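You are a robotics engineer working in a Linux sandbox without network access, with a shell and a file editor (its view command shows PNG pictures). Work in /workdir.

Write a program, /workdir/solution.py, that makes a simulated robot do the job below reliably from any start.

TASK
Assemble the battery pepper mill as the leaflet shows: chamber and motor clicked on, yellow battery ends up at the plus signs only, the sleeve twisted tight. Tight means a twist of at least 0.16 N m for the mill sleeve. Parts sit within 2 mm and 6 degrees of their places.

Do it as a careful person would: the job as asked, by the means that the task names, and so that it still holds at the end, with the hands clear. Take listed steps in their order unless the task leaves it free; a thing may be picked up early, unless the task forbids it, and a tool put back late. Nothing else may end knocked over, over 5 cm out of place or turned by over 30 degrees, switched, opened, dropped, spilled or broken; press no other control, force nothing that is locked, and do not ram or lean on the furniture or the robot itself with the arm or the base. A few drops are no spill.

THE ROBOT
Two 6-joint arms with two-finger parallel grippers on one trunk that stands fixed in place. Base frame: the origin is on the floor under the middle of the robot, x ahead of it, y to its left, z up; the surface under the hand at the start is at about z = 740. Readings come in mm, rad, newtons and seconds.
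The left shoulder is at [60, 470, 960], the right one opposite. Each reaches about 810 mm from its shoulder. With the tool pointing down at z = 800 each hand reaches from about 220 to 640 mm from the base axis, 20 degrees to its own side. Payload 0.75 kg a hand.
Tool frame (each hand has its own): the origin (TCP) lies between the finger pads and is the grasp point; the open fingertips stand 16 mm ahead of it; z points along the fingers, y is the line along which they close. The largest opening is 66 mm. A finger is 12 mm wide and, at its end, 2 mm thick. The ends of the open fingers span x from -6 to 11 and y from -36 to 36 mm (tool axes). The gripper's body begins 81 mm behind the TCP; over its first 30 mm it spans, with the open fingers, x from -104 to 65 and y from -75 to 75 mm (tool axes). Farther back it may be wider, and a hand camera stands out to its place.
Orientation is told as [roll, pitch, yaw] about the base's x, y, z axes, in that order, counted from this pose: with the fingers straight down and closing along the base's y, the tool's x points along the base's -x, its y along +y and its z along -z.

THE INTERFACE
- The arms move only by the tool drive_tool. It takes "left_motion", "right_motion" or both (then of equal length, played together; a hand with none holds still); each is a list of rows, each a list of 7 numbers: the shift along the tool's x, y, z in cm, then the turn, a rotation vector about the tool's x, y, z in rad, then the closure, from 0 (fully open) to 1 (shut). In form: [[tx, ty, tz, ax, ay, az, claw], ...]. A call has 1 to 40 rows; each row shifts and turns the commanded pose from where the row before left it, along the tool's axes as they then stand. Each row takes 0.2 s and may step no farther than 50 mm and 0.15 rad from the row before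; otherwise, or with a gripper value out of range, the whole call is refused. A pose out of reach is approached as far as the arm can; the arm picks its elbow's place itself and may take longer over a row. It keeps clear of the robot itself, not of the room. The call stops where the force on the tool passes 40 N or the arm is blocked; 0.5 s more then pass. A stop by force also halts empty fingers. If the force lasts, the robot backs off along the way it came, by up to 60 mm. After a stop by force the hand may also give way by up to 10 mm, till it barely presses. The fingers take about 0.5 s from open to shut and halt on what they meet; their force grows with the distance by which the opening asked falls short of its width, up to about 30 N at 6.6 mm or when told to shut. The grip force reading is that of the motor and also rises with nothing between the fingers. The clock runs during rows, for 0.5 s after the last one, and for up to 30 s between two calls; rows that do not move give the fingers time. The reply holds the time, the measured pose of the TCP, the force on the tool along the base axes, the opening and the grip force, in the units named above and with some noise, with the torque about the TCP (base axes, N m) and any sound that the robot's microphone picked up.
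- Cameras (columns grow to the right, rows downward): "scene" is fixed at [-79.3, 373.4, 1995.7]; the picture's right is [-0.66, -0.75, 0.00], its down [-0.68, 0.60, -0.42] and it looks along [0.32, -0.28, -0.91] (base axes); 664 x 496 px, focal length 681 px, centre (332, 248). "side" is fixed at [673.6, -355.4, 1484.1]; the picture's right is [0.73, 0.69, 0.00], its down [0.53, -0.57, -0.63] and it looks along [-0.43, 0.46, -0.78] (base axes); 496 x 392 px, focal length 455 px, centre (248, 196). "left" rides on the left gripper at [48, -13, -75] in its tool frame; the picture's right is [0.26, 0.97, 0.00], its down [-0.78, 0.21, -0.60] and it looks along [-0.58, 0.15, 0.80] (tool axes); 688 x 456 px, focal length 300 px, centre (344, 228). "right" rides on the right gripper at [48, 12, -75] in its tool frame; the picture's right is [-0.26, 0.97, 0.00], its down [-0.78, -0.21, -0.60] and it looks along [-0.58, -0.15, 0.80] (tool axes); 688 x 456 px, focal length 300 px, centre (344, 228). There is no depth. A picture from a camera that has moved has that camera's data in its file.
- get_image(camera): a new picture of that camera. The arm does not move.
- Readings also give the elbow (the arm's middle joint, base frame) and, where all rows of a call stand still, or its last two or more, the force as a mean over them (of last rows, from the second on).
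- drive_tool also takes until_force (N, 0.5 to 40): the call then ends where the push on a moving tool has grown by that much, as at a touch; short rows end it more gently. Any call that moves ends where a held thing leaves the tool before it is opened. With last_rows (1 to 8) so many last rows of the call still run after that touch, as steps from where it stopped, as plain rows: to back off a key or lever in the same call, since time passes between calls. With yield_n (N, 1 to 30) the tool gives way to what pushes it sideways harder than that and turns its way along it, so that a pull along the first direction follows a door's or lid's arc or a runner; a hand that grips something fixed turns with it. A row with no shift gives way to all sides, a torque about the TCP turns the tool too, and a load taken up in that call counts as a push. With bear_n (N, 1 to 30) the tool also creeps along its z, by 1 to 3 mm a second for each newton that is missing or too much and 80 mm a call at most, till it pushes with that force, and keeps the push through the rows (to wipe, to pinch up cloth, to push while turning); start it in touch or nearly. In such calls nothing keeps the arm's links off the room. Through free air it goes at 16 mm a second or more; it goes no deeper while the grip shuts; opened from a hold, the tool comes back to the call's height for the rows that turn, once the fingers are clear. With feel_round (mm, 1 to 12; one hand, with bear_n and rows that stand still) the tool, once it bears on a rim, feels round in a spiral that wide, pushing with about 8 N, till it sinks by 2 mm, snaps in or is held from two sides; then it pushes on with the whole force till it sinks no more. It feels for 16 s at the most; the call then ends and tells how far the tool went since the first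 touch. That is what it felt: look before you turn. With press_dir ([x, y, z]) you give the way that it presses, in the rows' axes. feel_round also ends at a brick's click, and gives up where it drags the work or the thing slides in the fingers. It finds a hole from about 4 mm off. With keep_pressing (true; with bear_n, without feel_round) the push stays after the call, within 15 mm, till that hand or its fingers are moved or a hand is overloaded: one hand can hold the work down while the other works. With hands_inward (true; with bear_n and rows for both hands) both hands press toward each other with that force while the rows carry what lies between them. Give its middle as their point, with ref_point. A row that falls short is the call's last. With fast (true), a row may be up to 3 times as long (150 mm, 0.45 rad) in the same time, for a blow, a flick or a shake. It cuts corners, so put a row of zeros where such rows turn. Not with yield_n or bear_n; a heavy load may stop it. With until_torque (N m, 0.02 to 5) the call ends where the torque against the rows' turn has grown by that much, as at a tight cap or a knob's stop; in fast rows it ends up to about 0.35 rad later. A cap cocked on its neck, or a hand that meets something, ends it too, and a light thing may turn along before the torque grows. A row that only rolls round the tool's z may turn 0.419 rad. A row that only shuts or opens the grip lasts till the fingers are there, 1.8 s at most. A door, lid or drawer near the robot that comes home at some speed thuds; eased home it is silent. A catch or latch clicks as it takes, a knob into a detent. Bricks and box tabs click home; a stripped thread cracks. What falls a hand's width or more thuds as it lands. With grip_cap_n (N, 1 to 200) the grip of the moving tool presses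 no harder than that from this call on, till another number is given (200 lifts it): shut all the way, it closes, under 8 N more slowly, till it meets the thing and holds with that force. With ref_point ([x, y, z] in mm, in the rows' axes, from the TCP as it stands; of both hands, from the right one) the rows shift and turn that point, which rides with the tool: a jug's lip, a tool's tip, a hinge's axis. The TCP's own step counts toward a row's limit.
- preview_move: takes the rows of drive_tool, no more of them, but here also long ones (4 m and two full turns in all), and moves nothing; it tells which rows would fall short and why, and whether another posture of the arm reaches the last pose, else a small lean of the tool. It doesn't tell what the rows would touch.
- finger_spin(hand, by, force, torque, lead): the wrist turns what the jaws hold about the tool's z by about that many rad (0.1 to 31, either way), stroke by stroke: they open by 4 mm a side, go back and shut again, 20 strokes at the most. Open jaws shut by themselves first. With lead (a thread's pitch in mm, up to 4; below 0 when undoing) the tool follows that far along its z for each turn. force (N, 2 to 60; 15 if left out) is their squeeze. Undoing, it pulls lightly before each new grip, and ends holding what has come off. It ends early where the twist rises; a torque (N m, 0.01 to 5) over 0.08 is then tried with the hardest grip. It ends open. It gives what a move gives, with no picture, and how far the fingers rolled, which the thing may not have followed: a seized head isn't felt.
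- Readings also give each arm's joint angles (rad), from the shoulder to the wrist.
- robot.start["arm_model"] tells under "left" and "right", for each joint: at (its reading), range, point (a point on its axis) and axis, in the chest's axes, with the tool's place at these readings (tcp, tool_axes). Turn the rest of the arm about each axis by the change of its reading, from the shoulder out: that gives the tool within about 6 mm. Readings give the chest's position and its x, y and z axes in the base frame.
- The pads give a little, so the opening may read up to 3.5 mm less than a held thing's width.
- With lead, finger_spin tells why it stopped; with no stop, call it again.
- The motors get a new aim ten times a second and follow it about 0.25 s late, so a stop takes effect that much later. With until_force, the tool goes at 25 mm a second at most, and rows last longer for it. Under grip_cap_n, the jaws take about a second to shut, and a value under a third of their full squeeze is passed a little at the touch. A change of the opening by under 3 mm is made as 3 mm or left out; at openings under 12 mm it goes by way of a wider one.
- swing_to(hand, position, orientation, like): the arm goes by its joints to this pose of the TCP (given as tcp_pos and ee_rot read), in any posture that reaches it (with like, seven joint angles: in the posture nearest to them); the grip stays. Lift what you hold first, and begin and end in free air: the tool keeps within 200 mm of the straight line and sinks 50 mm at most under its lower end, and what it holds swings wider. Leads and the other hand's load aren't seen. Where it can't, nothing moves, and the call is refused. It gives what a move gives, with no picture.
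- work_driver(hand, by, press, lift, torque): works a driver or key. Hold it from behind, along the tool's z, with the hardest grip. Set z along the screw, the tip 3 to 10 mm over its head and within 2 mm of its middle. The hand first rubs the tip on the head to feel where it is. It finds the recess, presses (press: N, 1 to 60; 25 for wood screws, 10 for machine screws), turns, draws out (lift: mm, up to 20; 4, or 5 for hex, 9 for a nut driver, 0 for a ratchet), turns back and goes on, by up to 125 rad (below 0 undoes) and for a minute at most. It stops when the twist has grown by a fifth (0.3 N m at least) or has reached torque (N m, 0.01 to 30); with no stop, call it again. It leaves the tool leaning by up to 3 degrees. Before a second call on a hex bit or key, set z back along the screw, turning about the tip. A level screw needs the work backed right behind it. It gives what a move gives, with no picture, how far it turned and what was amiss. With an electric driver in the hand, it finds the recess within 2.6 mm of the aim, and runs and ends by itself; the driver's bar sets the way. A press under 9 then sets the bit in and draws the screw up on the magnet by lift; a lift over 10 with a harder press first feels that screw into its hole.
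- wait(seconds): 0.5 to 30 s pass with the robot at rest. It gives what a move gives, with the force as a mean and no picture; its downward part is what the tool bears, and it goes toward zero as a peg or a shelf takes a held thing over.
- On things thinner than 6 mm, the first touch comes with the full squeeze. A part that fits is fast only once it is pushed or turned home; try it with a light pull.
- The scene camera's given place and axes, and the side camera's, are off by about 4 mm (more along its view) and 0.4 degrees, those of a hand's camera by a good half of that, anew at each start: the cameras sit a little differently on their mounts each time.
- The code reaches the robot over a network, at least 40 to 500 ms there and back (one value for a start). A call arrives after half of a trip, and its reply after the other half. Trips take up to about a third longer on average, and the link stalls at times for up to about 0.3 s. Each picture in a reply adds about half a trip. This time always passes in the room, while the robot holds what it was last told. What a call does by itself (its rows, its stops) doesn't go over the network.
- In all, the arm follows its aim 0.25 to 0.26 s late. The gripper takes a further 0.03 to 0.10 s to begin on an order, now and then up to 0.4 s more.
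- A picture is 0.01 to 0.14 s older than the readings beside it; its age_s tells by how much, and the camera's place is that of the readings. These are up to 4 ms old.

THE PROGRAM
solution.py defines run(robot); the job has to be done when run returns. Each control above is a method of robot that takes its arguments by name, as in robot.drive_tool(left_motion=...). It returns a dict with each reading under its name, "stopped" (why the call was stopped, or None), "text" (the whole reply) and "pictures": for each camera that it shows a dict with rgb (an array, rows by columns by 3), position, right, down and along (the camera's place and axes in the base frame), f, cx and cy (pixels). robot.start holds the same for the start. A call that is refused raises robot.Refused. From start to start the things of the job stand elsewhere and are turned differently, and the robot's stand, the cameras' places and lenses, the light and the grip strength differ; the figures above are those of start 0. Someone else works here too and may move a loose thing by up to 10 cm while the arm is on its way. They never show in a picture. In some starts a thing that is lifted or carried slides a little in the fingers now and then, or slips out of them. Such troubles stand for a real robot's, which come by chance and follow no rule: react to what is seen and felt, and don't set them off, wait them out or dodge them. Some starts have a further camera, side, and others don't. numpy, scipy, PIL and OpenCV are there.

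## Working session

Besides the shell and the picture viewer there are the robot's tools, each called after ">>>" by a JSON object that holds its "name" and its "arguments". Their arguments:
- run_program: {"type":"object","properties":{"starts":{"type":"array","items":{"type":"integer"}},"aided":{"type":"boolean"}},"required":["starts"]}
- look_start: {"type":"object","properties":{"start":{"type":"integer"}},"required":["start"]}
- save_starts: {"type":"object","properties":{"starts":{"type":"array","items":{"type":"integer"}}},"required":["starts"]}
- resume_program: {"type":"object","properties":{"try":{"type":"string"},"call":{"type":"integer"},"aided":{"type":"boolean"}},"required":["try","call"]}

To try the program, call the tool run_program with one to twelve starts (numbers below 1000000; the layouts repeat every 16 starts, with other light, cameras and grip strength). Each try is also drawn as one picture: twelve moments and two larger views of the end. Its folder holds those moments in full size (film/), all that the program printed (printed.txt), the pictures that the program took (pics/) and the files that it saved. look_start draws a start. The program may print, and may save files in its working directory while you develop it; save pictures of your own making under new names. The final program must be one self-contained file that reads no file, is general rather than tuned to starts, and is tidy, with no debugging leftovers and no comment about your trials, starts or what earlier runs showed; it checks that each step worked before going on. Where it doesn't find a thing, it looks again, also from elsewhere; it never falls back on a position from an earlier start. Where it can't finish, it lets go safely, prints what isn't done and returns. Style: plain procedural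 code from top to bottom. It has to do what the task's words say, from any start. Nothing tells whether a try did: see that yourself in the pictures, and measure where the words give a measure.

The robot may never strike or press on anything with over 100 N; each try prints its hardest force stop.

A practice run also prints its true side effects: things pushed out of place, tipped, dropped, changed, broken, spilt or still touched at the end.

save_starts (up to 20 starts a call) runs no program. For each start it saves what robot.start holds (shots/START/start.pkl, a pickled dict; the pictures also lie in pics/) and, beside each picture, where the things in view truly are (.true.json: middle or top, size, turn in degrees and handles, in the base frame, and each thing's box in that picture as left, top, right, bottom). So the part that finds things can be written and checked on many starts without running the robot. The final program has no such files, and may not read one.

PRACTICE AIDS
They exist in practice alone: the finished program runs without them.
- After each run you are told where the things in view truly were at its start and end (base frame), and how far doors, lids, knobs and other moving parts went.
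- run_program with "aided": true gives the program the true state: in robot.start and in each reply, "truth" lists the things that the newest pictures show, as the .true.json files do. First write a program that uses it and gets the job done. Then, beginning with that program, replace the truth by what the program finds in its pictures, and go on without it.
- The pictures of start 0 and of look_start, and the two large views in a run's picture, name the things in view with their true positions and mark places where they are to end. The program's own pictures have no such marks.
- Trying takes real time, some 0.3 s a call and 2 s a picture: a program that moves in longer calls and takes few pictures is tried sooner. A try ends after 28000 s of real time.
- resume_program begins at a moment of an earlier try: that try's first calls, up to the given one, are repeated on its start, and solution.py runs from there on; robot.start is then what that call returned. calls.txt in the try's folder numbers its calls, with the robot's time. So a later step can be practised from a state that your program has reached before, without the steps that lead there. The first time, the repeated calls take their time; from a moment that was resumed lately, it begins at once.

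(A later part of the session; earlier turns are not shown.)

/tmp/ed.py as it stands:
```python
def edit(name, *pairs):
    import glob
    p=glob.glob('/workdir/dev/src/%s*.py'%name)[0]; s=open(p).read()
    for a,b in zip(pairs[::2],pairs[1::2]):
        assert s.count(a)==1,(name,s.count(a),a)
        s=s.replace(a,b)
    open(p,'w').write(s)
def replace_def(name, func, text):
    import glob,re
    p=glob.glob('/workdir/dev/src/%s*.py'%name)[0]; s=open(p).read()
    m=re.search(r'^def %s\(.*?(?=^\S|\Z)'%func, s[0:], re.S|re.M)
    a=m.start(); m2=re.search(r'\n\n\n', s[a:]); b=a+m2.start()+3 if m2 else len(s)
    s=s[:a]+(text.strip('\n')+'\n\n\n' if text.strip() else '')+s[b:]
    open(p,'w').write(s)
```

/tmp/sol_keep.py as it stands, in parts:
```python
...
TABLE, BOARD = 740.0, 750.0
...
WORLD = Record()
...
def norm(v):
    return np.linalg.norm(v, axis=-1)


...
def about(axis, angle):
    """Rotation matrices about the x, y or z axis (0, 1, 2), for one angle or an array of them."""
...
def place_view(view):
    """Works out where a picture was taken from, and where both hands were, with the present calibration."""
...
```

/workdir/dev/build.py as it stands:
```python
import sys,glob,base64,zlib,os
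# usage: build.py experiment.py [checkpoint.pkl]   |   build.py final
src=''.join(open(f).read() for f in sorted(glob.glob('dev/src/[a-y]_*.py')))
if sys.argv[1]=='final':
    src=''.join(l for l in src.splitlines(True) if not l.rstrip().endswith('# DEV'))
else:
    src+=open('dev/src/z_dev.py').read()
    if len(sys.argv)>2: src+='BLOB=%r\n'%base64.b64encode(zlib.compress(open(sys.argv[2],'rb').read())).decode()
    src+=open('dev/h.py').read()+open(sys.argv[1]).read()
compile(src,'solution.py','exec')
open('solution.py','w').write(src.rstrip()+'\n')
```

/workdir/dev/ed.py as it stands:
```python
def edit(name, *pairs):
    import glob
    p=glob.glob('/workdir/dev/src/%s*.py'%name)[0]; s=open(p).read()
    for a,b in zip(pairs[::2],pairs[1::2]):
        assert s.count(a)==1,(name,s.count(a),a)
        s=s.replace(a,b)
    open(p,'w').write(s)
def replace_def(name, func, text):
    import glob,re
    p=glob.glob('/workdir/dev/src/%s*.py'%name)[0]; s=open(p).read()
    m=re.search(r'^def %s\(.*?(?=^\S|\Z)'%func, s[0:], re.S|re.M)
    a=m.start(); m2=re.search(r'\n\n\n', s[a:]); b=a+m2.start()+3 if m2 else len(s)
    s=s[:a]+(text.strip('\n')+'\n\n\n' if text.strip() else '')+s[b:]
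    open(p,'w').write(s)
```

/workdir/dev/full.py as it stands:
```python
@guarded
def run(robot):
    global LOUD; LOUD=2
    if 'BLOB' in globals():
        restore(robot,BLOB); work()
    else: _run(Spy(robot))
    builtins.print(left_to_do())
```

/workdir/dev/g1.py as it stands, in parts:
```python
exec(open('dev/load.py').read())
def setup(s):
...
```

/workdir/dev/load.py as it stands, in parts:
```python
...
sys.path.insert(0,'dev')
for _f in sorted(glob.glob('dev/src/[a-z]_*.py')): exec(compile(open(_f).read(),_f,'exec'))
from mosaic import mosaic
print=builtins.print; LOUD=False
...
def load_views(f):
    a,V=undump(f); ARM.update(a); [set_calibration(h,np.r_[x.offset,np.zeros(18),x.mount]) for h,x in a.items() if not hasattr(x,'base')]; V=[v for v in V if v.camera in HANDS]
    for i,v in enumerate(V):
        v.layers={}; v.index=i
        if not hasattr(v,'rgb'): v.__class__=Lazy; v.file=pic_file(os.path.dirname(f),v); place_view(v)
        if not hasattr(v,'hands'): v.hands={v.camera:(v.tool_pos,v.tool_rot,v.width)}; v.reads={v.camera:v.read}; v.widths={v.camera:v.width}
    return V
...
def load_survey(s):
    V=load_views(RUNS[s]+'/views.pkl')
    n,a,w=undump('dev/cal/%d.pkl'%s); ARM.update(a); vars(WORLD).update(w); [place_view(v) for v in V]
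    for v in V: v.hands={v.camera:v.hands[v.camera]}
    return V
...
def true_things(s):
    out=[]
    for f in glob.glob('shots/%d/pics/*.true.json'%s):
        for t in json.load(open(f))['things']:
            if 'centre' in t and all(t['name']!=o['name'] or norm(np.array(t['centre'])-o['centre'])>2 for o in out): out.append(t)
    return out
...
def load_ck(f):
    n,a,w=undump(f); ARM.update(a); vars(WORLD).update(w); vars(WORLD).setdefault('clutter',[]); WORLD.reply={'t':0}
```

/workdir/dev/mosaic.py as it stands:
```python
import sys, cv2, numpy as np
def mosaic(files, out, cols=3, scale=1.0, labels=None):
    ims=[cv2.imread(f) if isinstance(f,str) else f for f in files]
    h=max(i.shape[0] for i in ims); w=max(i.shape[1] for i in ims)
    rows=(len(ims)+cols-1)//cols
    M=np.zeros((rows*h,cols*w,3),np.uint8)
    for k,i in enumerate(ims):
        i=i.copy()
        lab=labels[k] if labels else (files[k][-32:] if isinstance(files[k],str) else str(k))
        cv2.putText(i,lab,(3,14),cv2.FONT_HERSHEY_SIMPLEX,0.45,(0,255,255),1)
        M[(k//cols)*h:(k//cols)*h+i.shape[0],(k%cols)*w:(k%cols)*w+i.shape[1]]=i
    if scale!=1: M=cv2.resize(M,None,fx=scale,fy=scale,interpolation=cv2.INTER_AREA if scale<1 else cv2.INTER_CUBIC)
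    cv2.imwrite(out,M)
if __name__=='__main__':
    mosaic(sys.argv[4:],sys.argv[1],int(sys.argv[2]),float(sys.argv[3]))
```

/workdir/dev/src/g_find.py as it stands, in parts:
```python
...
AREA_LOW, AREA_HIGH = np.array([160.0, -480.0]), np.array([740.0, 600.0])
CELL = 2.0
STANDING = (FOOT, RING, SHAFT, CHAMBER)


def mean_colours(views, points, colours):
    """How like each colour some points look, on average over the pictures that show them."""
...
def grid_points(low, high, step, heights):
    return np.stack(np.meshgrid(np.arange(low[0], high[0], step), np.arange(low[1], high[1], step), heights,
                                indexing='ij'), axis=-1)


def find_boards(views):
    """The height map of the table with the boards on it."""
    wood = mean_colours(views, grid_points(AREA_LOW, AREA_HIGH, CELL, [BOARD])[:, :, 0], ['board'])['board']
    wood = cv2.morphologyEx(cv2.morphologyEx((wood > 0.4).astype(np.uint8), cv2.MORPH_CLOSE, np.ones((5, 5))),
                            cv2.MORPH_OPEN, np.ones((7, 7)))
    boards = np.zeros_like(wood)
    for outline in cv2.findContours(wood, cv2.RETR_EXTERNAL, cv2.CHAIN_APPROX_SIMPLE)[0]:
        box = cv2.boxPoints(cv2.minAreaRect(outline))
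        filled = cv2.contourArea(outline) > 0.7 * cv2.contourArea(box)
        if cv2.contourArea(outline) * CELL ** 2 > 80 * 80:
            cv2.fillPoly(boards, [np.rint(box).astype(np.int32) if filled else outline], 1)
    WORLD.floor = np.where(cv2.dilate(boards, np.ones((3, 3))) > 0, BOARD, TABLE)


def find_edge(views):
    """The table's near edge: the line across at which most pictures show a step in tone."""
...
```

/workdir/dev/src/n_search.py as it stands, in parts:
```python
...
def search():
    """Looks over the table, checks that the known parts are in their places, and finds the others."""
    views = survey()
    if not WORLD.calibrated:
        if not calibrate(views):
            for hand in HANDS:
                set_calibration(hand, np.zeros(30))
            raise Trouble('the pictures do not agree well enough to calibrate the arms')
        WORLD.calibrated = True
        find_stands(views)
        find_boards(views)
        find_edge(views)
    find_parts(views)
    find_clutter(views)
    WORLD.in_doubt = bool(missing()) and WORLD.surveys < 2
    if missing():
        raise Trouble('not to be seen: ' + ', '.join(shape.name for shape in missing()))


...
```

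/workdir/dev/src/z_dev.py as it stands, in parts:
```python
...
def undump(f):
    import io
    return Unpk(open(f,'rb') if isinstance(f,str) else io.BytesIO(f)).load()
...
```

View /workdir/dev/m1.png

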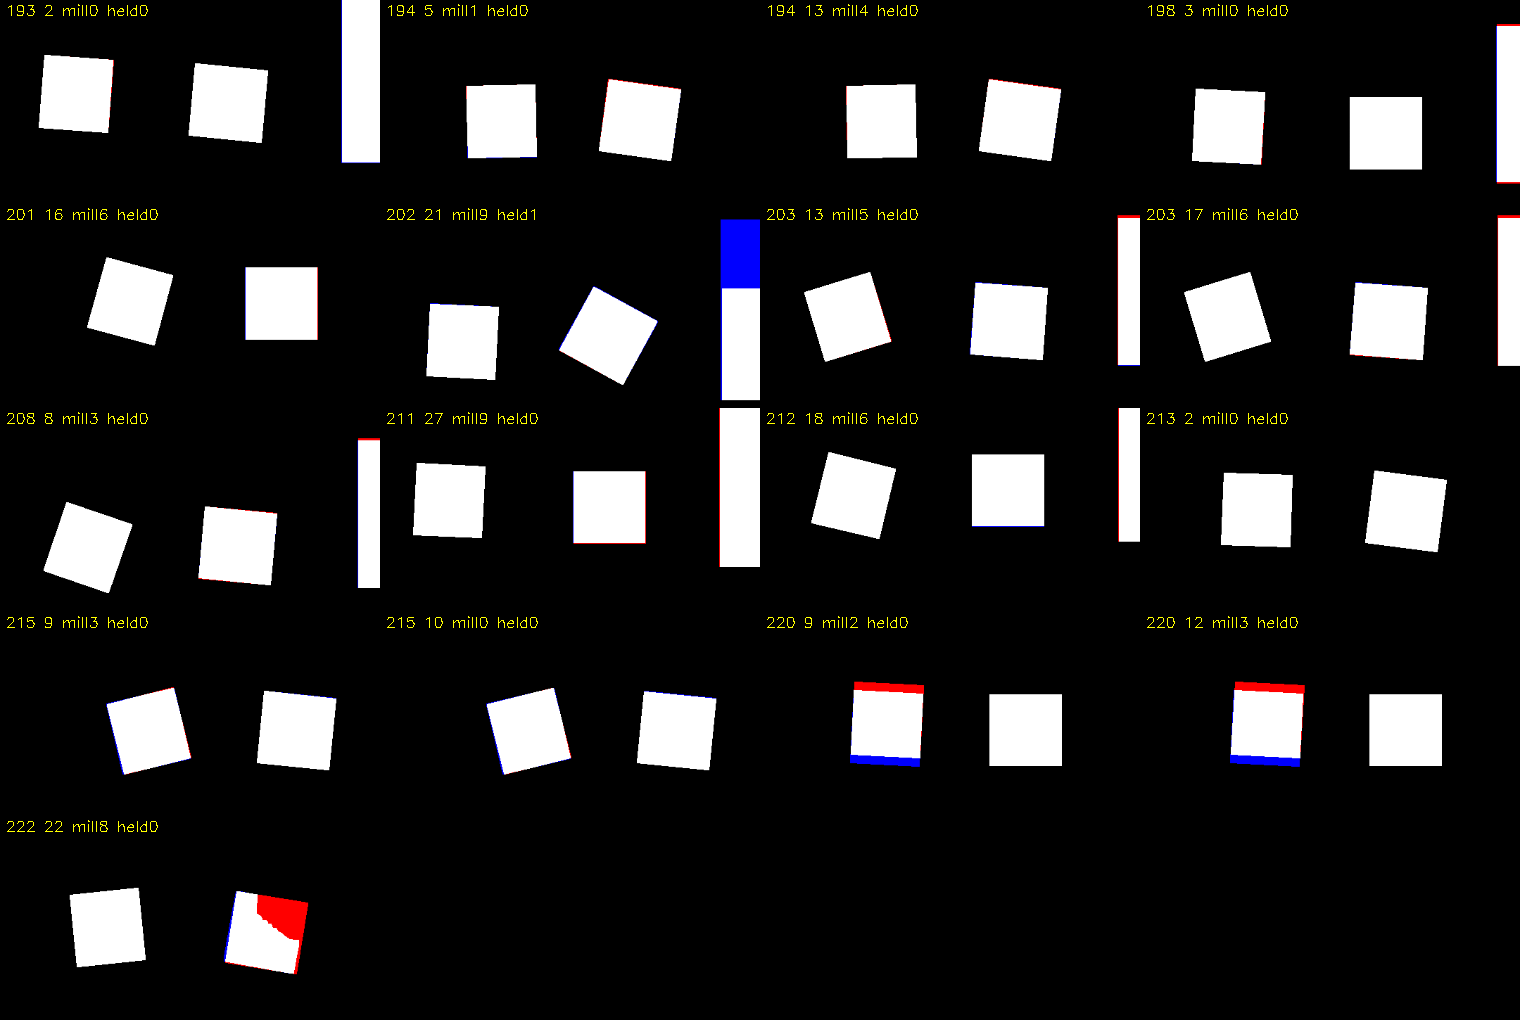

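```bash
cd /workdir && python3 - <<'E'
exec(open('/workdir/dev/ed.py').read())
edit('g_',"""        box = cv2.boxPoints(cv2.minAreaRect(outline))
        filled = cv2.contourArea(outline) > 0.7 * cv2.contourArea(box)
        if cv2.contourArea(outline) * CELL ** 2 > 80 * 80:
            cv2.fillPoly(boards, [np.rint(box).astype(np.int32) if filled else outline], 1)
""","""        if cv2.contourArea(outline) * CELL ** 2 > 80 * 80:
            cv2.fillPoly(boards, [np.rint(cv2.boxPoints(cv2.minAreaRect(outline))).astype(np.int32)], 1)
""")
edit('n_',"""        find_boards(views)
        find_edge(views)
""","""        find_edge(views)
    find_boards(views)
""")
E
cat > /tmp/c5.py <<'E'
exec(open('dev/load.py').read())
ims=[]
for run in sorted(glob.glob('runs/039_*')+glob.glob('runs/041_*')+glob.glob('runs/036_*')+glob.glob('runs/035_*')):
    try: V=load_views(run+'/views.pkl'); n0=undump(run+'/ck_1.pkl')[0]; load_ck(run+'/ck_1.pkl')
    except Exception as e: print(run,e); continue
    vs=[v for v in V if v.n<=n0]
    for v in vs: place_view(v)
    old=WORLD.floor>TABLE; find_boards(vs); new=WORLD.floor>TABLE
    im=cv2.resize(np.dstack([old,old&new,new]).astype(np.uint8)[::-1,::-1]*255,(250,134)); cv2.putText(im,run[-3:],(5,15),0,.5,(0,255,255),1); ims.append(im)
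while len(ims)%6: ims.append(ims[0]*0)
cv2.imwrite('dev/m1.png',np.vstack([np.hstack(ims[i:i+6]) for i in range(0,len(ims),6)]))
E
python3 /tmp/c5.py; python3 dev/build.py dev/full.py runs/041_start220/ck_5.pkl
```

```text
(no output)
```

View /workdir/dev/m1.png

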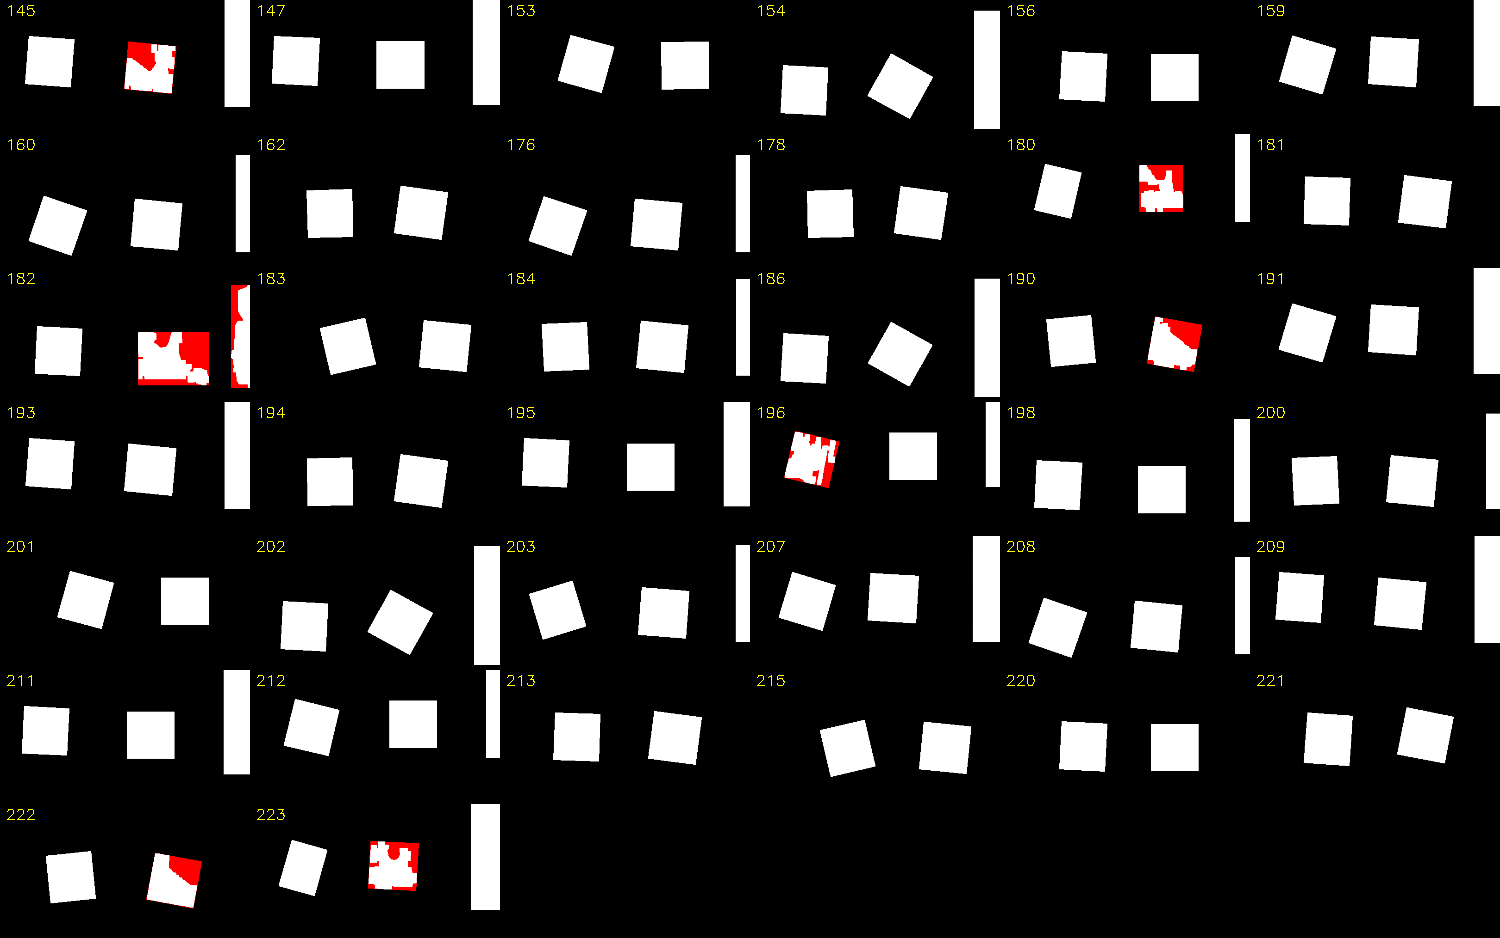

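```bash
cd /workdir && cat > /tmp/c6.py <<'E'
exec(open('dev/load.py').read())
print({(t['name'],tuple(t['size'])) for s in range(16) for t in true_things(s) if 'board' in t['name']})
BOARD_SIDE=200.0
def find_boards(views):
    """The height map of the table with the square boards on it, each where its rim is most like a board's."""
    grid = grid_points(AREA_LOW, AREA_HIGH, CELL, [BOARD])[:, :, 0]
    wood = np.sqrt(mean_colours(views, grid, ['board'])['board'])
    around, turns = grid_points((-180, -180), (181, 181), CELL, [0.0])[:, :, 0], about(2, np.radians(np.arange(0, 90, 1.5)))
    matches = []
    for rot in turns:
        beyond = np.abs(around @ rot).max(axis=-1) - BOARD_SIDE / 2
        rim = -np.sign(beyond) * (np.abs(beyond) < 14)
        matches.append(cv2.filter2D(wood, -1, np.where(rim > 0, 1 / (rim > 0).sum(), rim / (rim < 0).sum()), borderType=cv2.BORDER_REPLICATE))
    best, which = np.max(matches, axis=0), np.argmax(matches, axis=0)
    WORLD.floor = np.full(wood.shape, TABLE); OUT.clear()
    for _ in range(3):
        at = np.unravel_index(best.argmax(), best.shape)
        OUT.append((round(float(best[at]),2),grid[at][:2],which[at]*1.5))
        if _<2: WORLD.floor[np.abs((grid - grid[at]) @ turns[which[at]]).max(axis=-1) < BOARD_SIDE / 2 + 3] = BOARD
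        best[norm(grid - grid[at]) < BOARD_SIDE] = 0
    return wood
ims=[];OUT=[]
for run in sorted(glob.glob('runs/039_*')+glob.glob('runs/041_*')+glob.glob('runs/036_*')+glob.glob('runs/035_*')):
    try: V=load_views(run+'/views.pkl'); n0=undump(run+'/ck_1.pkl')[0]; load_ck(run+'/ck_1.pkl')
    except Exception as e: print(run,e); continue
    vs=[v for v in V if v.n<=n0]
    for v in vs: place_view(v)
    wood=find_boards(vs); new=WORLD.floor>TABLE
    T=[t for t in true_things(int(run[-3:])%16) if 'board' in t['name']]
    o=[]
    for sc,c,a in OUT[:2]:
        t=min(T,key=lambda t:norm(np.array(t['centre'][:2])-c)); o.append('%.2f %s %.1f'%(sc,(c-t['centre'][:2]).round(),(a-t['yaw']+45)%90-45))
    print(run[-3:],*o,OUT[2][0],sep=' | ')
    im=cv2.resize((np.dstack([wood,wood,np.maximum(wood,new*.7)])*255).astype(np.uint8)[::-1,::-1],(250,134)); cv2.putText(im,run[-3:],(5,15),0,.5,(0,255,255),1); ims.append(im)
while len(ims)%6: ims.append(ims[0]*0)
cv2.imwrite('dev/m1.png',np.vstack([np.hstack(ims[i:i+6]) for i in range(0,len(ims),6)]))
E
python3 /tmp/c6.py
```

```text
{('battery parts board', (200.0, 200.0, 19.0)), ('grinder parts board', (190.0, 200.0, 10.0))}
145 | 0.50 [-3. -5.] -0.5 | 0.38 [-4. -2.] -1.0 | 0.28
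147 | 0.54 [0. 4.] 0.0 | 0.42 [1. 5.] 0.0 | 0.25
153 | 0.77 [1. 5.] 0.0 | 0.58 [-4.  1.] 1.0 | 0.17
154 | 0.56 [ 9. -4.] -1.0 | 0.54 [5. 0.] 0.5 | 0.24
156 | 0.60 [ 3. -4.] 0.0 | 0.60 [-1. -1.] 0.0 | 0.15
159 | 0.64 [-2.  2.] 1.0 | 0.56 [-3.  3.] 0.5 | 0.27
160 | 0.63 [-2.  2.] -1.0 | 0.63 [-3. -3.] -0.5 | 0.13
162 | 0.65 [-1. -1.] -0.5 | 0.60 [ 2. -4.] -2.0 | 0.12
176 | 0.62 [-2.  2.] -1.0 | 0.61 [-3. -1.] -0.5 | 0.13
178 | 0.62 [-1. -1.] -0.5 | 0.60 [ 2. -4.] -2.0 | 0.15
180 | 0.37 [ 0. -3.] -2.0 | 0.30 [-3.  1.] 0.0 | 0.16
181 | 0.58 [0. 2.] -0.5 | 0.58 [-2. -2.] 2.0 | 0.11
182 | 0.51 [-1.  0.] 1.0 | 0.32 [3. 5.] 0.0 | 0.16
183 | 0.44 [2. 3.] 0.0 | 0.42 [ 0. -2.] -0.5 | 0.09
184 | 0.56 [ 0. -6.] 0.0 | 0.55 [-1. -2.] -1.0 | 0.12
186 | 0.62 [5. 0.] -1.0 | 0.56 [9. 0.] -1.0 | 0.26
190 | 0.41 [ 3. -7.] -1.0 | 0.30 [-2. -3.] -1.5 | 0.12
191 | 0.60 [-2.  4.] 1.0 | 0.51 [-5.  1.] 0.5 | 0.26
193 | 0.57 [-3. -5.] -0.5 | 0.47 [-4. -2.] -1.0 | 0.28
194 | 0.55 [ 2. -4.] -2.0 | 0.54 [-1. -1.] -0.5 | 0.15
195 | 0.62 [1. 3.] 0.0 | 0.62 [0. 2.] 0.0 | 0.26
196 | 0.33 [ 0. -3.] -0.5 | 0.32 [-1.  1.] 0.0 | 0.15
198 | 0.62 [-1.  2.] 1.0 | 0.60 [5. 5.] 0.0 | 0.12
200 | 0.64 [-1. -2.] -1.0 | 0.57 [-2. -4.] -3.0 | 0.13
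201 | 0.74 [1. 5.] 0.0 | 0.56 [-4.  3.] 1.0 | 0.16
202 | 0.59 [5. 0.] -1.0 | 0.58 [ 9. -2.] -1.0 | 0.26
203 | 0.41 [2. 1.] -0.5 | 0.40 [ 3. -3.] -0.5 | 0.15
207 | 0.47 [-5.  3.] 0.5 | 0.43 [-4.  4.] 1.0 | 0.21
208 | 0.60 [0. 2.] -1.0 | 0.59 [-3. -3.] -0.5 | 0.13
209 | 0.61 [-4. -2.] -1.0 | 0.59 [-3. -3.] -0.5 | 0.28
211 | 0.68 [3. 3.] 0.0 | 0.64 [0. 2.] 0.0 | 0.27
212 | 0.54 [-1.  1.] 0.0 | 0.47 [ 0. -1.] -0.5 | 0.15
213 | 0.48 [-2. -2.] 0.5 | 0.45 [-2.  2.] -0.5 | 0.12
215 | 0.57 [4. 3.] 0.0 | 0.54 [0. 0.] -0.5 | 0.09
220 | 0.58 [-1. -1.] 0.0 | 0.56 [ 3. -4.] 0.0 | 0.14
221 | 0.50 [ 1. -7.] -1.5 | 0.41 [-4. -4.] -0.5 | 0.08
222 | 0.64 [ 3. -5.] -1.0 | 0.60 [-4. -3.] -1.5 | 0.13
223 | 0.41 [-5.  1.] 0.5 | 0.31 [-2.  4.] 1.0 | 0.21
```

View /workdir/dev/m1.png

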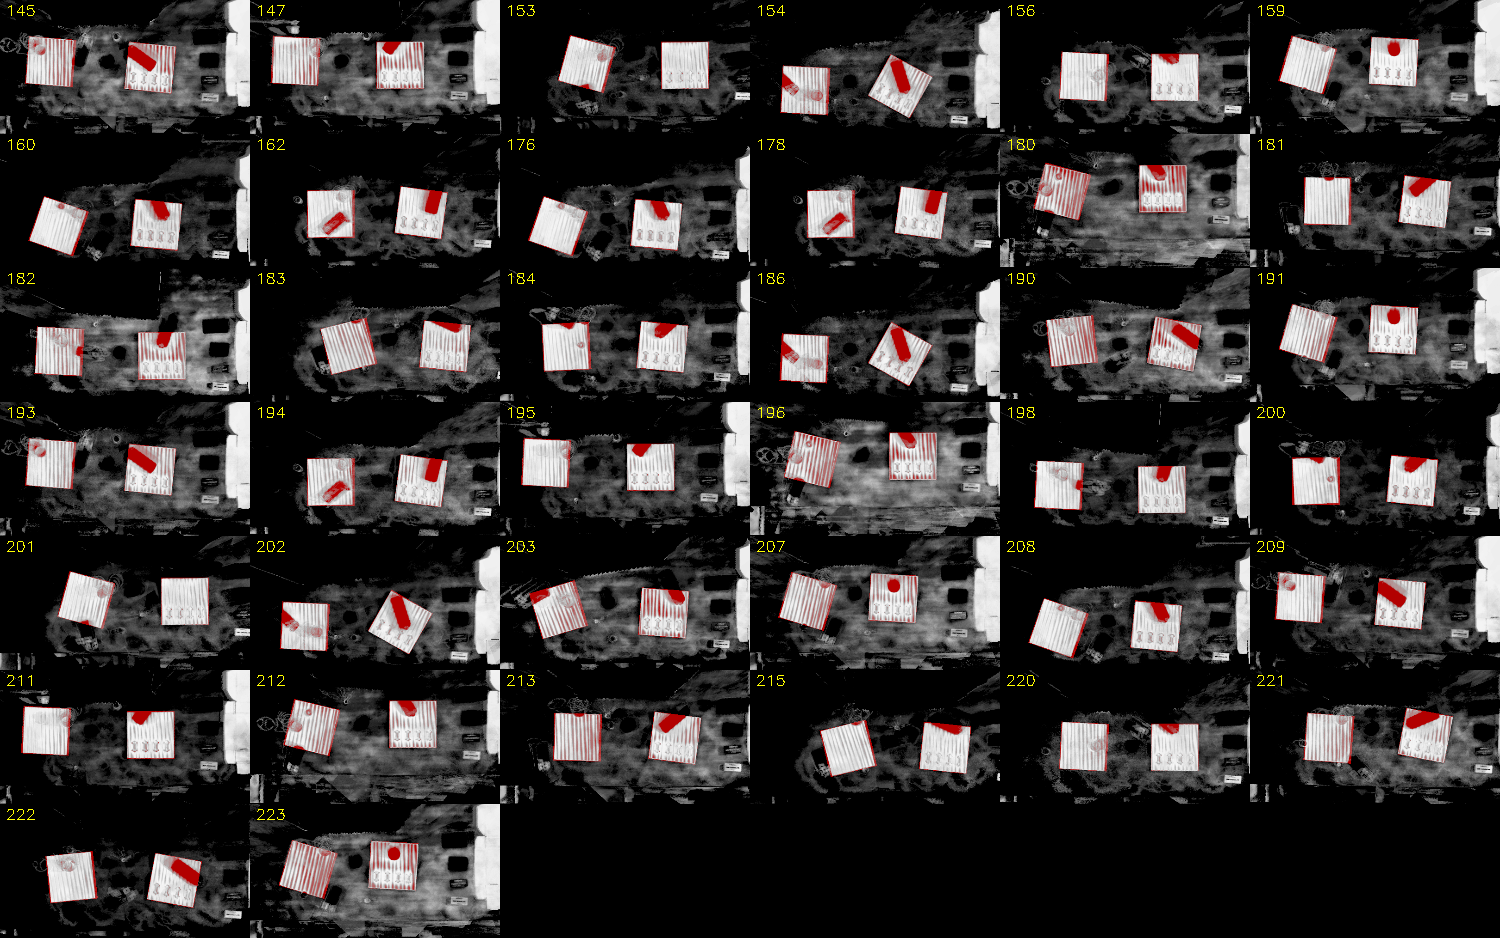

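```bash
cd /workdir && python3 - <<'E'
exec(open('/workdir/dev/ed.py').read())
replace_def('g_','find_boards','''
def find_boards(views):
    """The height map of the table with its two boards, each found by the step in colour all round its rim."""
    grid = grid_points(AREA_LOW, AREA_HIGH, CELL, [BOARD])[:, :, 0]
    wood = np.sqrt(mean_colours(views, grid, ['board'])['board'])
    around, matches = grid_points((-170, -170), (171, 171), CELL, [0.0])[:, :, 0], []
    outlines = list(itertools.product(about(2, np.radians(np.arange(0, 180, 1.5))), BOARD_SIZES))

    def beyond(points, rot, size):
        return (np.abs(points @ rot) - np.divide(size, 2)).max(axis=-1)

    for outline in outlines:
        inner, outer = (np.abs(beyond(around, *outline) - offset) < 7 for offset in (-7, 7))
        matches.append(cv2.filter2D(wood, -1, inner / inner.sum() - outer / outer.sum()).astype(np.float16))
    best = np.max(matches, axis=0) * np.all((grid[..., :2] > AREA_LOW + 90) & (grid[..., :2] < AREA_HIGH - 130), axis=-1)
    WORLD.floor = np.full(wood.shape, TABLE)
    for _ in BOARD_SIZES:
        at = np.unravel_index(best.argmax(), best.shape)
        outline = outlines[np.argmax([match[at] for match in matches])]
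        WORLD.floor[beyond(grid - grid[at], *outline) < 2] = BOARD
        print('DEV board', best[at], grid[at], outline[1])  # DEV
        best[norm(grid - grid[at]) < 180] = 0
    print('DEV next board', best.max())  # DEV
''')
edit('g_',"CELL = 2.0\n","CELL = 2.0\nBOARD_SIZES = ((200, 200, 999), (190, 200, 999))\n")
E
cat > /tmp/c6.py <<'E'
exec(open('dev/load.py').read())
import time
L=[]
def print(*a): L.append(' '.join(map(str,a[1:])))
for run in sorted(glob.glob('runs/039_*')+glob.glob('runs/041_*')+glob.glob('runs/036_*')+glob.glob('runs/035_*')):
    V=load_views(run+'/views.pkl'); n0=undump(run+'/ck_1.pkl')[0]; load_ck(run+'/ck_1.pkl')
    vs=[v for v in V if v.n<=n0]
    for v in vs: place_view(v)
    old=WORLD.floor; t=time.process_time(); find_boards(vs)
    builtins.print(run[-3:],*L,'%.1fs'%(time.process_time()-t),sep=' | '); L.clear()
E
OMP_NUM_THREADS=1 python3 /tmp/c6.py; python3 - <<'E'
exec(open('/workdir/dev/load.py').read().replace("glob.glob('dev/src","glob.glob('/workdir/dev/src"))
C=np.array([t['centre'][:2] for s in range(16) for t in true_things(s) if 'board' in t['name']]); print(C.min(0),C.max(0))
E
```

```text
145 | 0.542 [472. 384. 750.] (190, 200, 999) | 0.376 [446. -50. 750.] (200, 200, 999) | 0.10986 | 5.1s
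147 | 0.5723 [476. 402. 750.] (190, 200, 999) | 0.421 [456. -50. 750.] (200, 200, 999) | 0.1091 | 5.4s
153 | 0.773 [ 456. -200.  750.] (200, 200, 999) | 0.6646 [462. 228. 750.] (190, 200, 999) | 0.08044 | 5.6s
154 | 0.6006 [348. 364. 750.] (190, 200, 999) | 0.5415 [366. -50. 750.] (200, 200, 999) | 0.128 | 5.3s
156 | 0.6655 [408. 238. 750.] (190, 200, 999) | 0.598 [ 404. -156.  750.] (200, 200, 999) | 0.1838 | 5.4s
159 | 0.6426 [458. 350. 750.] (190, 200, 999) | 0.6377 [472. -22. 750.] (200, 200, 999) | 0.1114 | 5.0s
160 | 0.7114 [342. 350. 750.] (190, 200, 999) | 0.633 [346. -76. 750.] (200, 200, 999) | 0.1265 | 5.6s
162 | 0.646 [ 398. -140.  750.] (200, 200, 999) | 0.6416 [394. 254. 750.] (190, 200, 999) | 0.1765 | 5.3s
176 | 0.6987 [340. 350. 750.] (190, 200, 999) | 0.6226 [346. -76. 750.] (200, 200, 999) | 0.12164 | 5.4s
178 | 0.642 [392. 252. 750.] (190, 200, 999) | 0.619 [ 398. -140.  750.] (200, 200, 999) | 0.1917 | 5.3s
180 | 0.3857 [490. 332. 750.] (190, 200, 999) | 0.2966 [ 502. -104.  750.] (200, 200, 999) | 0.1177 | 5.0s
181 | 0.667 [448. 266. 750.] (190, 200, 999) | 0.5767 [ 446. -156.  750.] (200, 200, 999) | 0.2073 | 5.2s
182 | 0.541 [378. 346. 750.] (190, 200, 999) | 0.3247 [ 358. -100.  750.] (200, 200, 999) | 0.10925 | 4.8s
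183 | 0.4675 [400. 176. 750.] (190, 200, 999) | 0.437 [ 396. -244.  750.] (190, 200, 999) | 0.0744 | 4.8s
184 | 0.653 [398. 316. 750.] (190, 200, 999) | 0.5522 [ 398. -102.  750.] (200, 200, 999) | 0.0809 | 5.0s
186 | 0.645 [348. 364. 750.] (190, 200, 999) | 0.6216 [366. -50. 750.] (200, 200, 999) | 0.1211 | 5.1s
190 | 0.455 [422. 292. 750.] (190, 200, 999) | 0.305 [ 410. -154.  750.] (200, 200, 999) | 0.1416 | 5.0s
191 | 0.6035 [472. -20. 750.] (200, 200, 999) | 0.571 [458. 352. 750.] (190, 200, 999) | 0.1136 | 5.1s
193 | 0.619 [472. 382. 750.] (190, 200, 999) | 0.4744 [446. -50. 750.] (200, 200, 999) | 0.0998 | 5.0s
194 | 0.583 [392. 254. 750.] (190, 200, 999) | 0.543 [ 398. -140.  750.] (200, 200, 999) | 0.1653 | 5.0s
195 | 0.704 [476. 402. 750.] (190, 200, 999) | 0.623 [456. -52. 750.] (200, 200, 999) | 0.10614 | 5.2s
196 | 0.3428 [492. 332. 750.] (190, 200, 999) | 0.318 [ 504. -104.  750.] (200, 200, 999) | 0.101 | 5.0s
198 | 0.6777 [378. 348. 750.] (190, 200, 999) | 0.6025 [ 360. -100.  750.] (200, 200, 999) | 0.088 | 5.0s
200 | 0.6885 [398. 316. 750.] (190, 200, 999) | 0.6387 [ 398. -102.  750.] (200, 200, 999) | 0.0912 | 5.1s
201 | 0.7397 [ 456. -200.  750.] (200, 200, 999) | 0.615 [462. 228. 750.] (190, 200, 999) | 0.08655 | 5.1s
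202 | 0.6465 [348. 364. 750.] (190, 200, 999) | 0.593 [366. -50. 750.] (200, 200, 999) | 0.1242 | 5.1s
203 | 0.4553 [418. 350. 750.] (190, 200, 999) | 0.41 [ 406. -108.  750.] (200, 200, 999) | 0.11285 | 5.3s
207 | 0.517 [456. 352. 750.] (190, 200, 999) | 0.43 [470. -20. 750.] (200, 200, 999) | 0.11273 | 5.0s
208 | 0.681 [342. 350. 750.] (190, 200, 999) | 0.6025 [348. -76. 750.] (200, 200, 999) | 0.11127 | 5.6s
209 | 0.678 [472. 384. 750.] (190, 200, 999) | 0.606 [446. -50. 750.] (200, 200, 999) | 0.104 | 5.1s
211 | 0.7354 [476. 402. 750.] (190, 200, 999) | 0.6772 [458. -52. 750.] (200, 200, 999) | 0.1022 | 4.8s
212 | 0.5386 [ 504. -104.  750.] (200, 200, 999) | 0.51 [490. 332. 750.] (190, 200, 999) | 0.0955 | 5.1s
213 | 0.536 [448. 266. 750.] (190, 200, 999) | 0.4475 [ 444. -156.  750.] (200, 200, 999) | 0.1993 | 5.1s
215 | 0.636 [400. 176. 750.] (190, 200, 999) | 0.572 [ 402. -244.  750.] (200, 200, 999) | 0.0576 | 5.3s
220 | 0.6035 [408. 240. 750.] (190, 200, 999) | 0.5767 [ 404. -156.  750.] (200, 200, 999) | 0.1768 | 5.3s
221 | 0.5503 [444. 260. 750.] (190, 200, 999) | 0.4119 [ 456. -158.  750.] (200, 200, 999) | 0.1647 | 5.1s
222 | 0.7427 [422. 292. 750.] (190, 200, 999) | 0.6006 [ 408. -154.  750.] (200, 200, 999) | 0.1687 | 5.3s
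223 | 0.416 [458. 352. 750.] (190, 200, 999) | 0.3167 [478. -20. 750.] (190, 200, 999) | 0.1231 | 5.1s
[ 339. -247.] [505. 398.]
```

```bash
cd /workdir && python3 - <<'E'
exec(open('/workdir/dev/ed.py').read())
replace_def('g_','find_boards','''
def beyond_rim(points, rot, size):
    """How far some points lie outside a rectangle round the origin."""
    return (np.abs(points @ rot)[..., :2] - np.divide(size, 2)).max(axis=-1)


def find_boards(views):
    """The height map of the table with its two boards, each found by the step in colour all round its rim."""
    grid = grid_points(AREA_LOW, AREA_HIGH, CELL, [BOARD])[:, :, 0]
    around = grid_points((-170, -170), (171, 171), CELL, [0.0])[:, :, 0]
    wood = np.sqrt(mean_colours(views, grid, ['board'])['board'])
    outlines = list(itertools.product(about(2, np.radians(np.arange(0, 180, 1.5))), BOARD_SIZES))
    best, which = np.zeros(wood.shape), np.zeros(wood.shape, int)
    for i, outline in enumerate(outlines):
        inner, outer = (np.abs(beyond_rim(around, *outline) - offset) < 7 for offset in (-7, 7))
        match = cv2.filter2D(wood, -1, inner / inner.sum() - outer / outer.sum())
        best, which = np.maximum(best, match), np.where(match > best, i, which)
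    best *= np.all((grid[..., :2] > AREA_LOW + 90) & (grid[..., :2] < AREA_HIGH - 100), axis=-1)
    WORLD.floor = np.full(wood.shape, TABLE)
    for _ in BOARD_SIZES:
        at = np.unravel_index(best.argmax(), best.shape)
        WORLD.floor[beyond_rim(grid - grid[at], *outlines[which[at]]) < 2] = BOARD
        print('DEV board', best[at].round(2), grid[at], outlines[which[at]][1])  # DEV
        best[norm(grid - grid[at]) < 180] = 0
    print('DEV next board', best.max().round(2))  # DEV
''')
edit('g_',"((200, 200, 999), (190, 200, 999))","((200, 200), (190, 200))")
E
OMP_NUM_THREADS=1 python3 /tmp/c6.py | awk -F'|' '{print $1,substr($3,1,5),$4}' | tr '\n' ';'; python3 dev/build.py dev/full.py
```

```text
145   0.38  0.11 ;147   0.42  0.11 ;153   0.66  0.08 ;154   0.54  0.13 ;156   0.6   0.18 ;159   0.64  0.11 ;160   0.63  0.13 ;162   0.64  0.18 ;176   0.62  0.12 ;178   0.62  0.19 ;180   0.3   0.12 ;181   0.58  0.21 ;182   0.32  0.11 ;183   0.44  0.07 ;184   0.55  0.08 ;186   0.62  0.12 ;190   0.3   0.14 ;191   0.57  0.11 ;193   0.47  0.1 ;194   0.54  0.17 ;195   0.62  0.11 ;196   0.32  0.1 ;198   0.6   0.09 ;200   0.64  0.09 ;201   0.62  0.09 ;202   0.59  0.12 ;203   0.41  0.11 ;207   0.43  0.11 ;208   0.6   0.11 ;209   0.61  0.1 ;211   0.68  0.1 ;212   0.51  0.1 ;213   0.45  0.2 ;215   0.57  0.06 ;220   0.58  0.18 ;221   0.41  0.16 ;222   0.6   0.17 ;223   0.32  0.12 ;
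```

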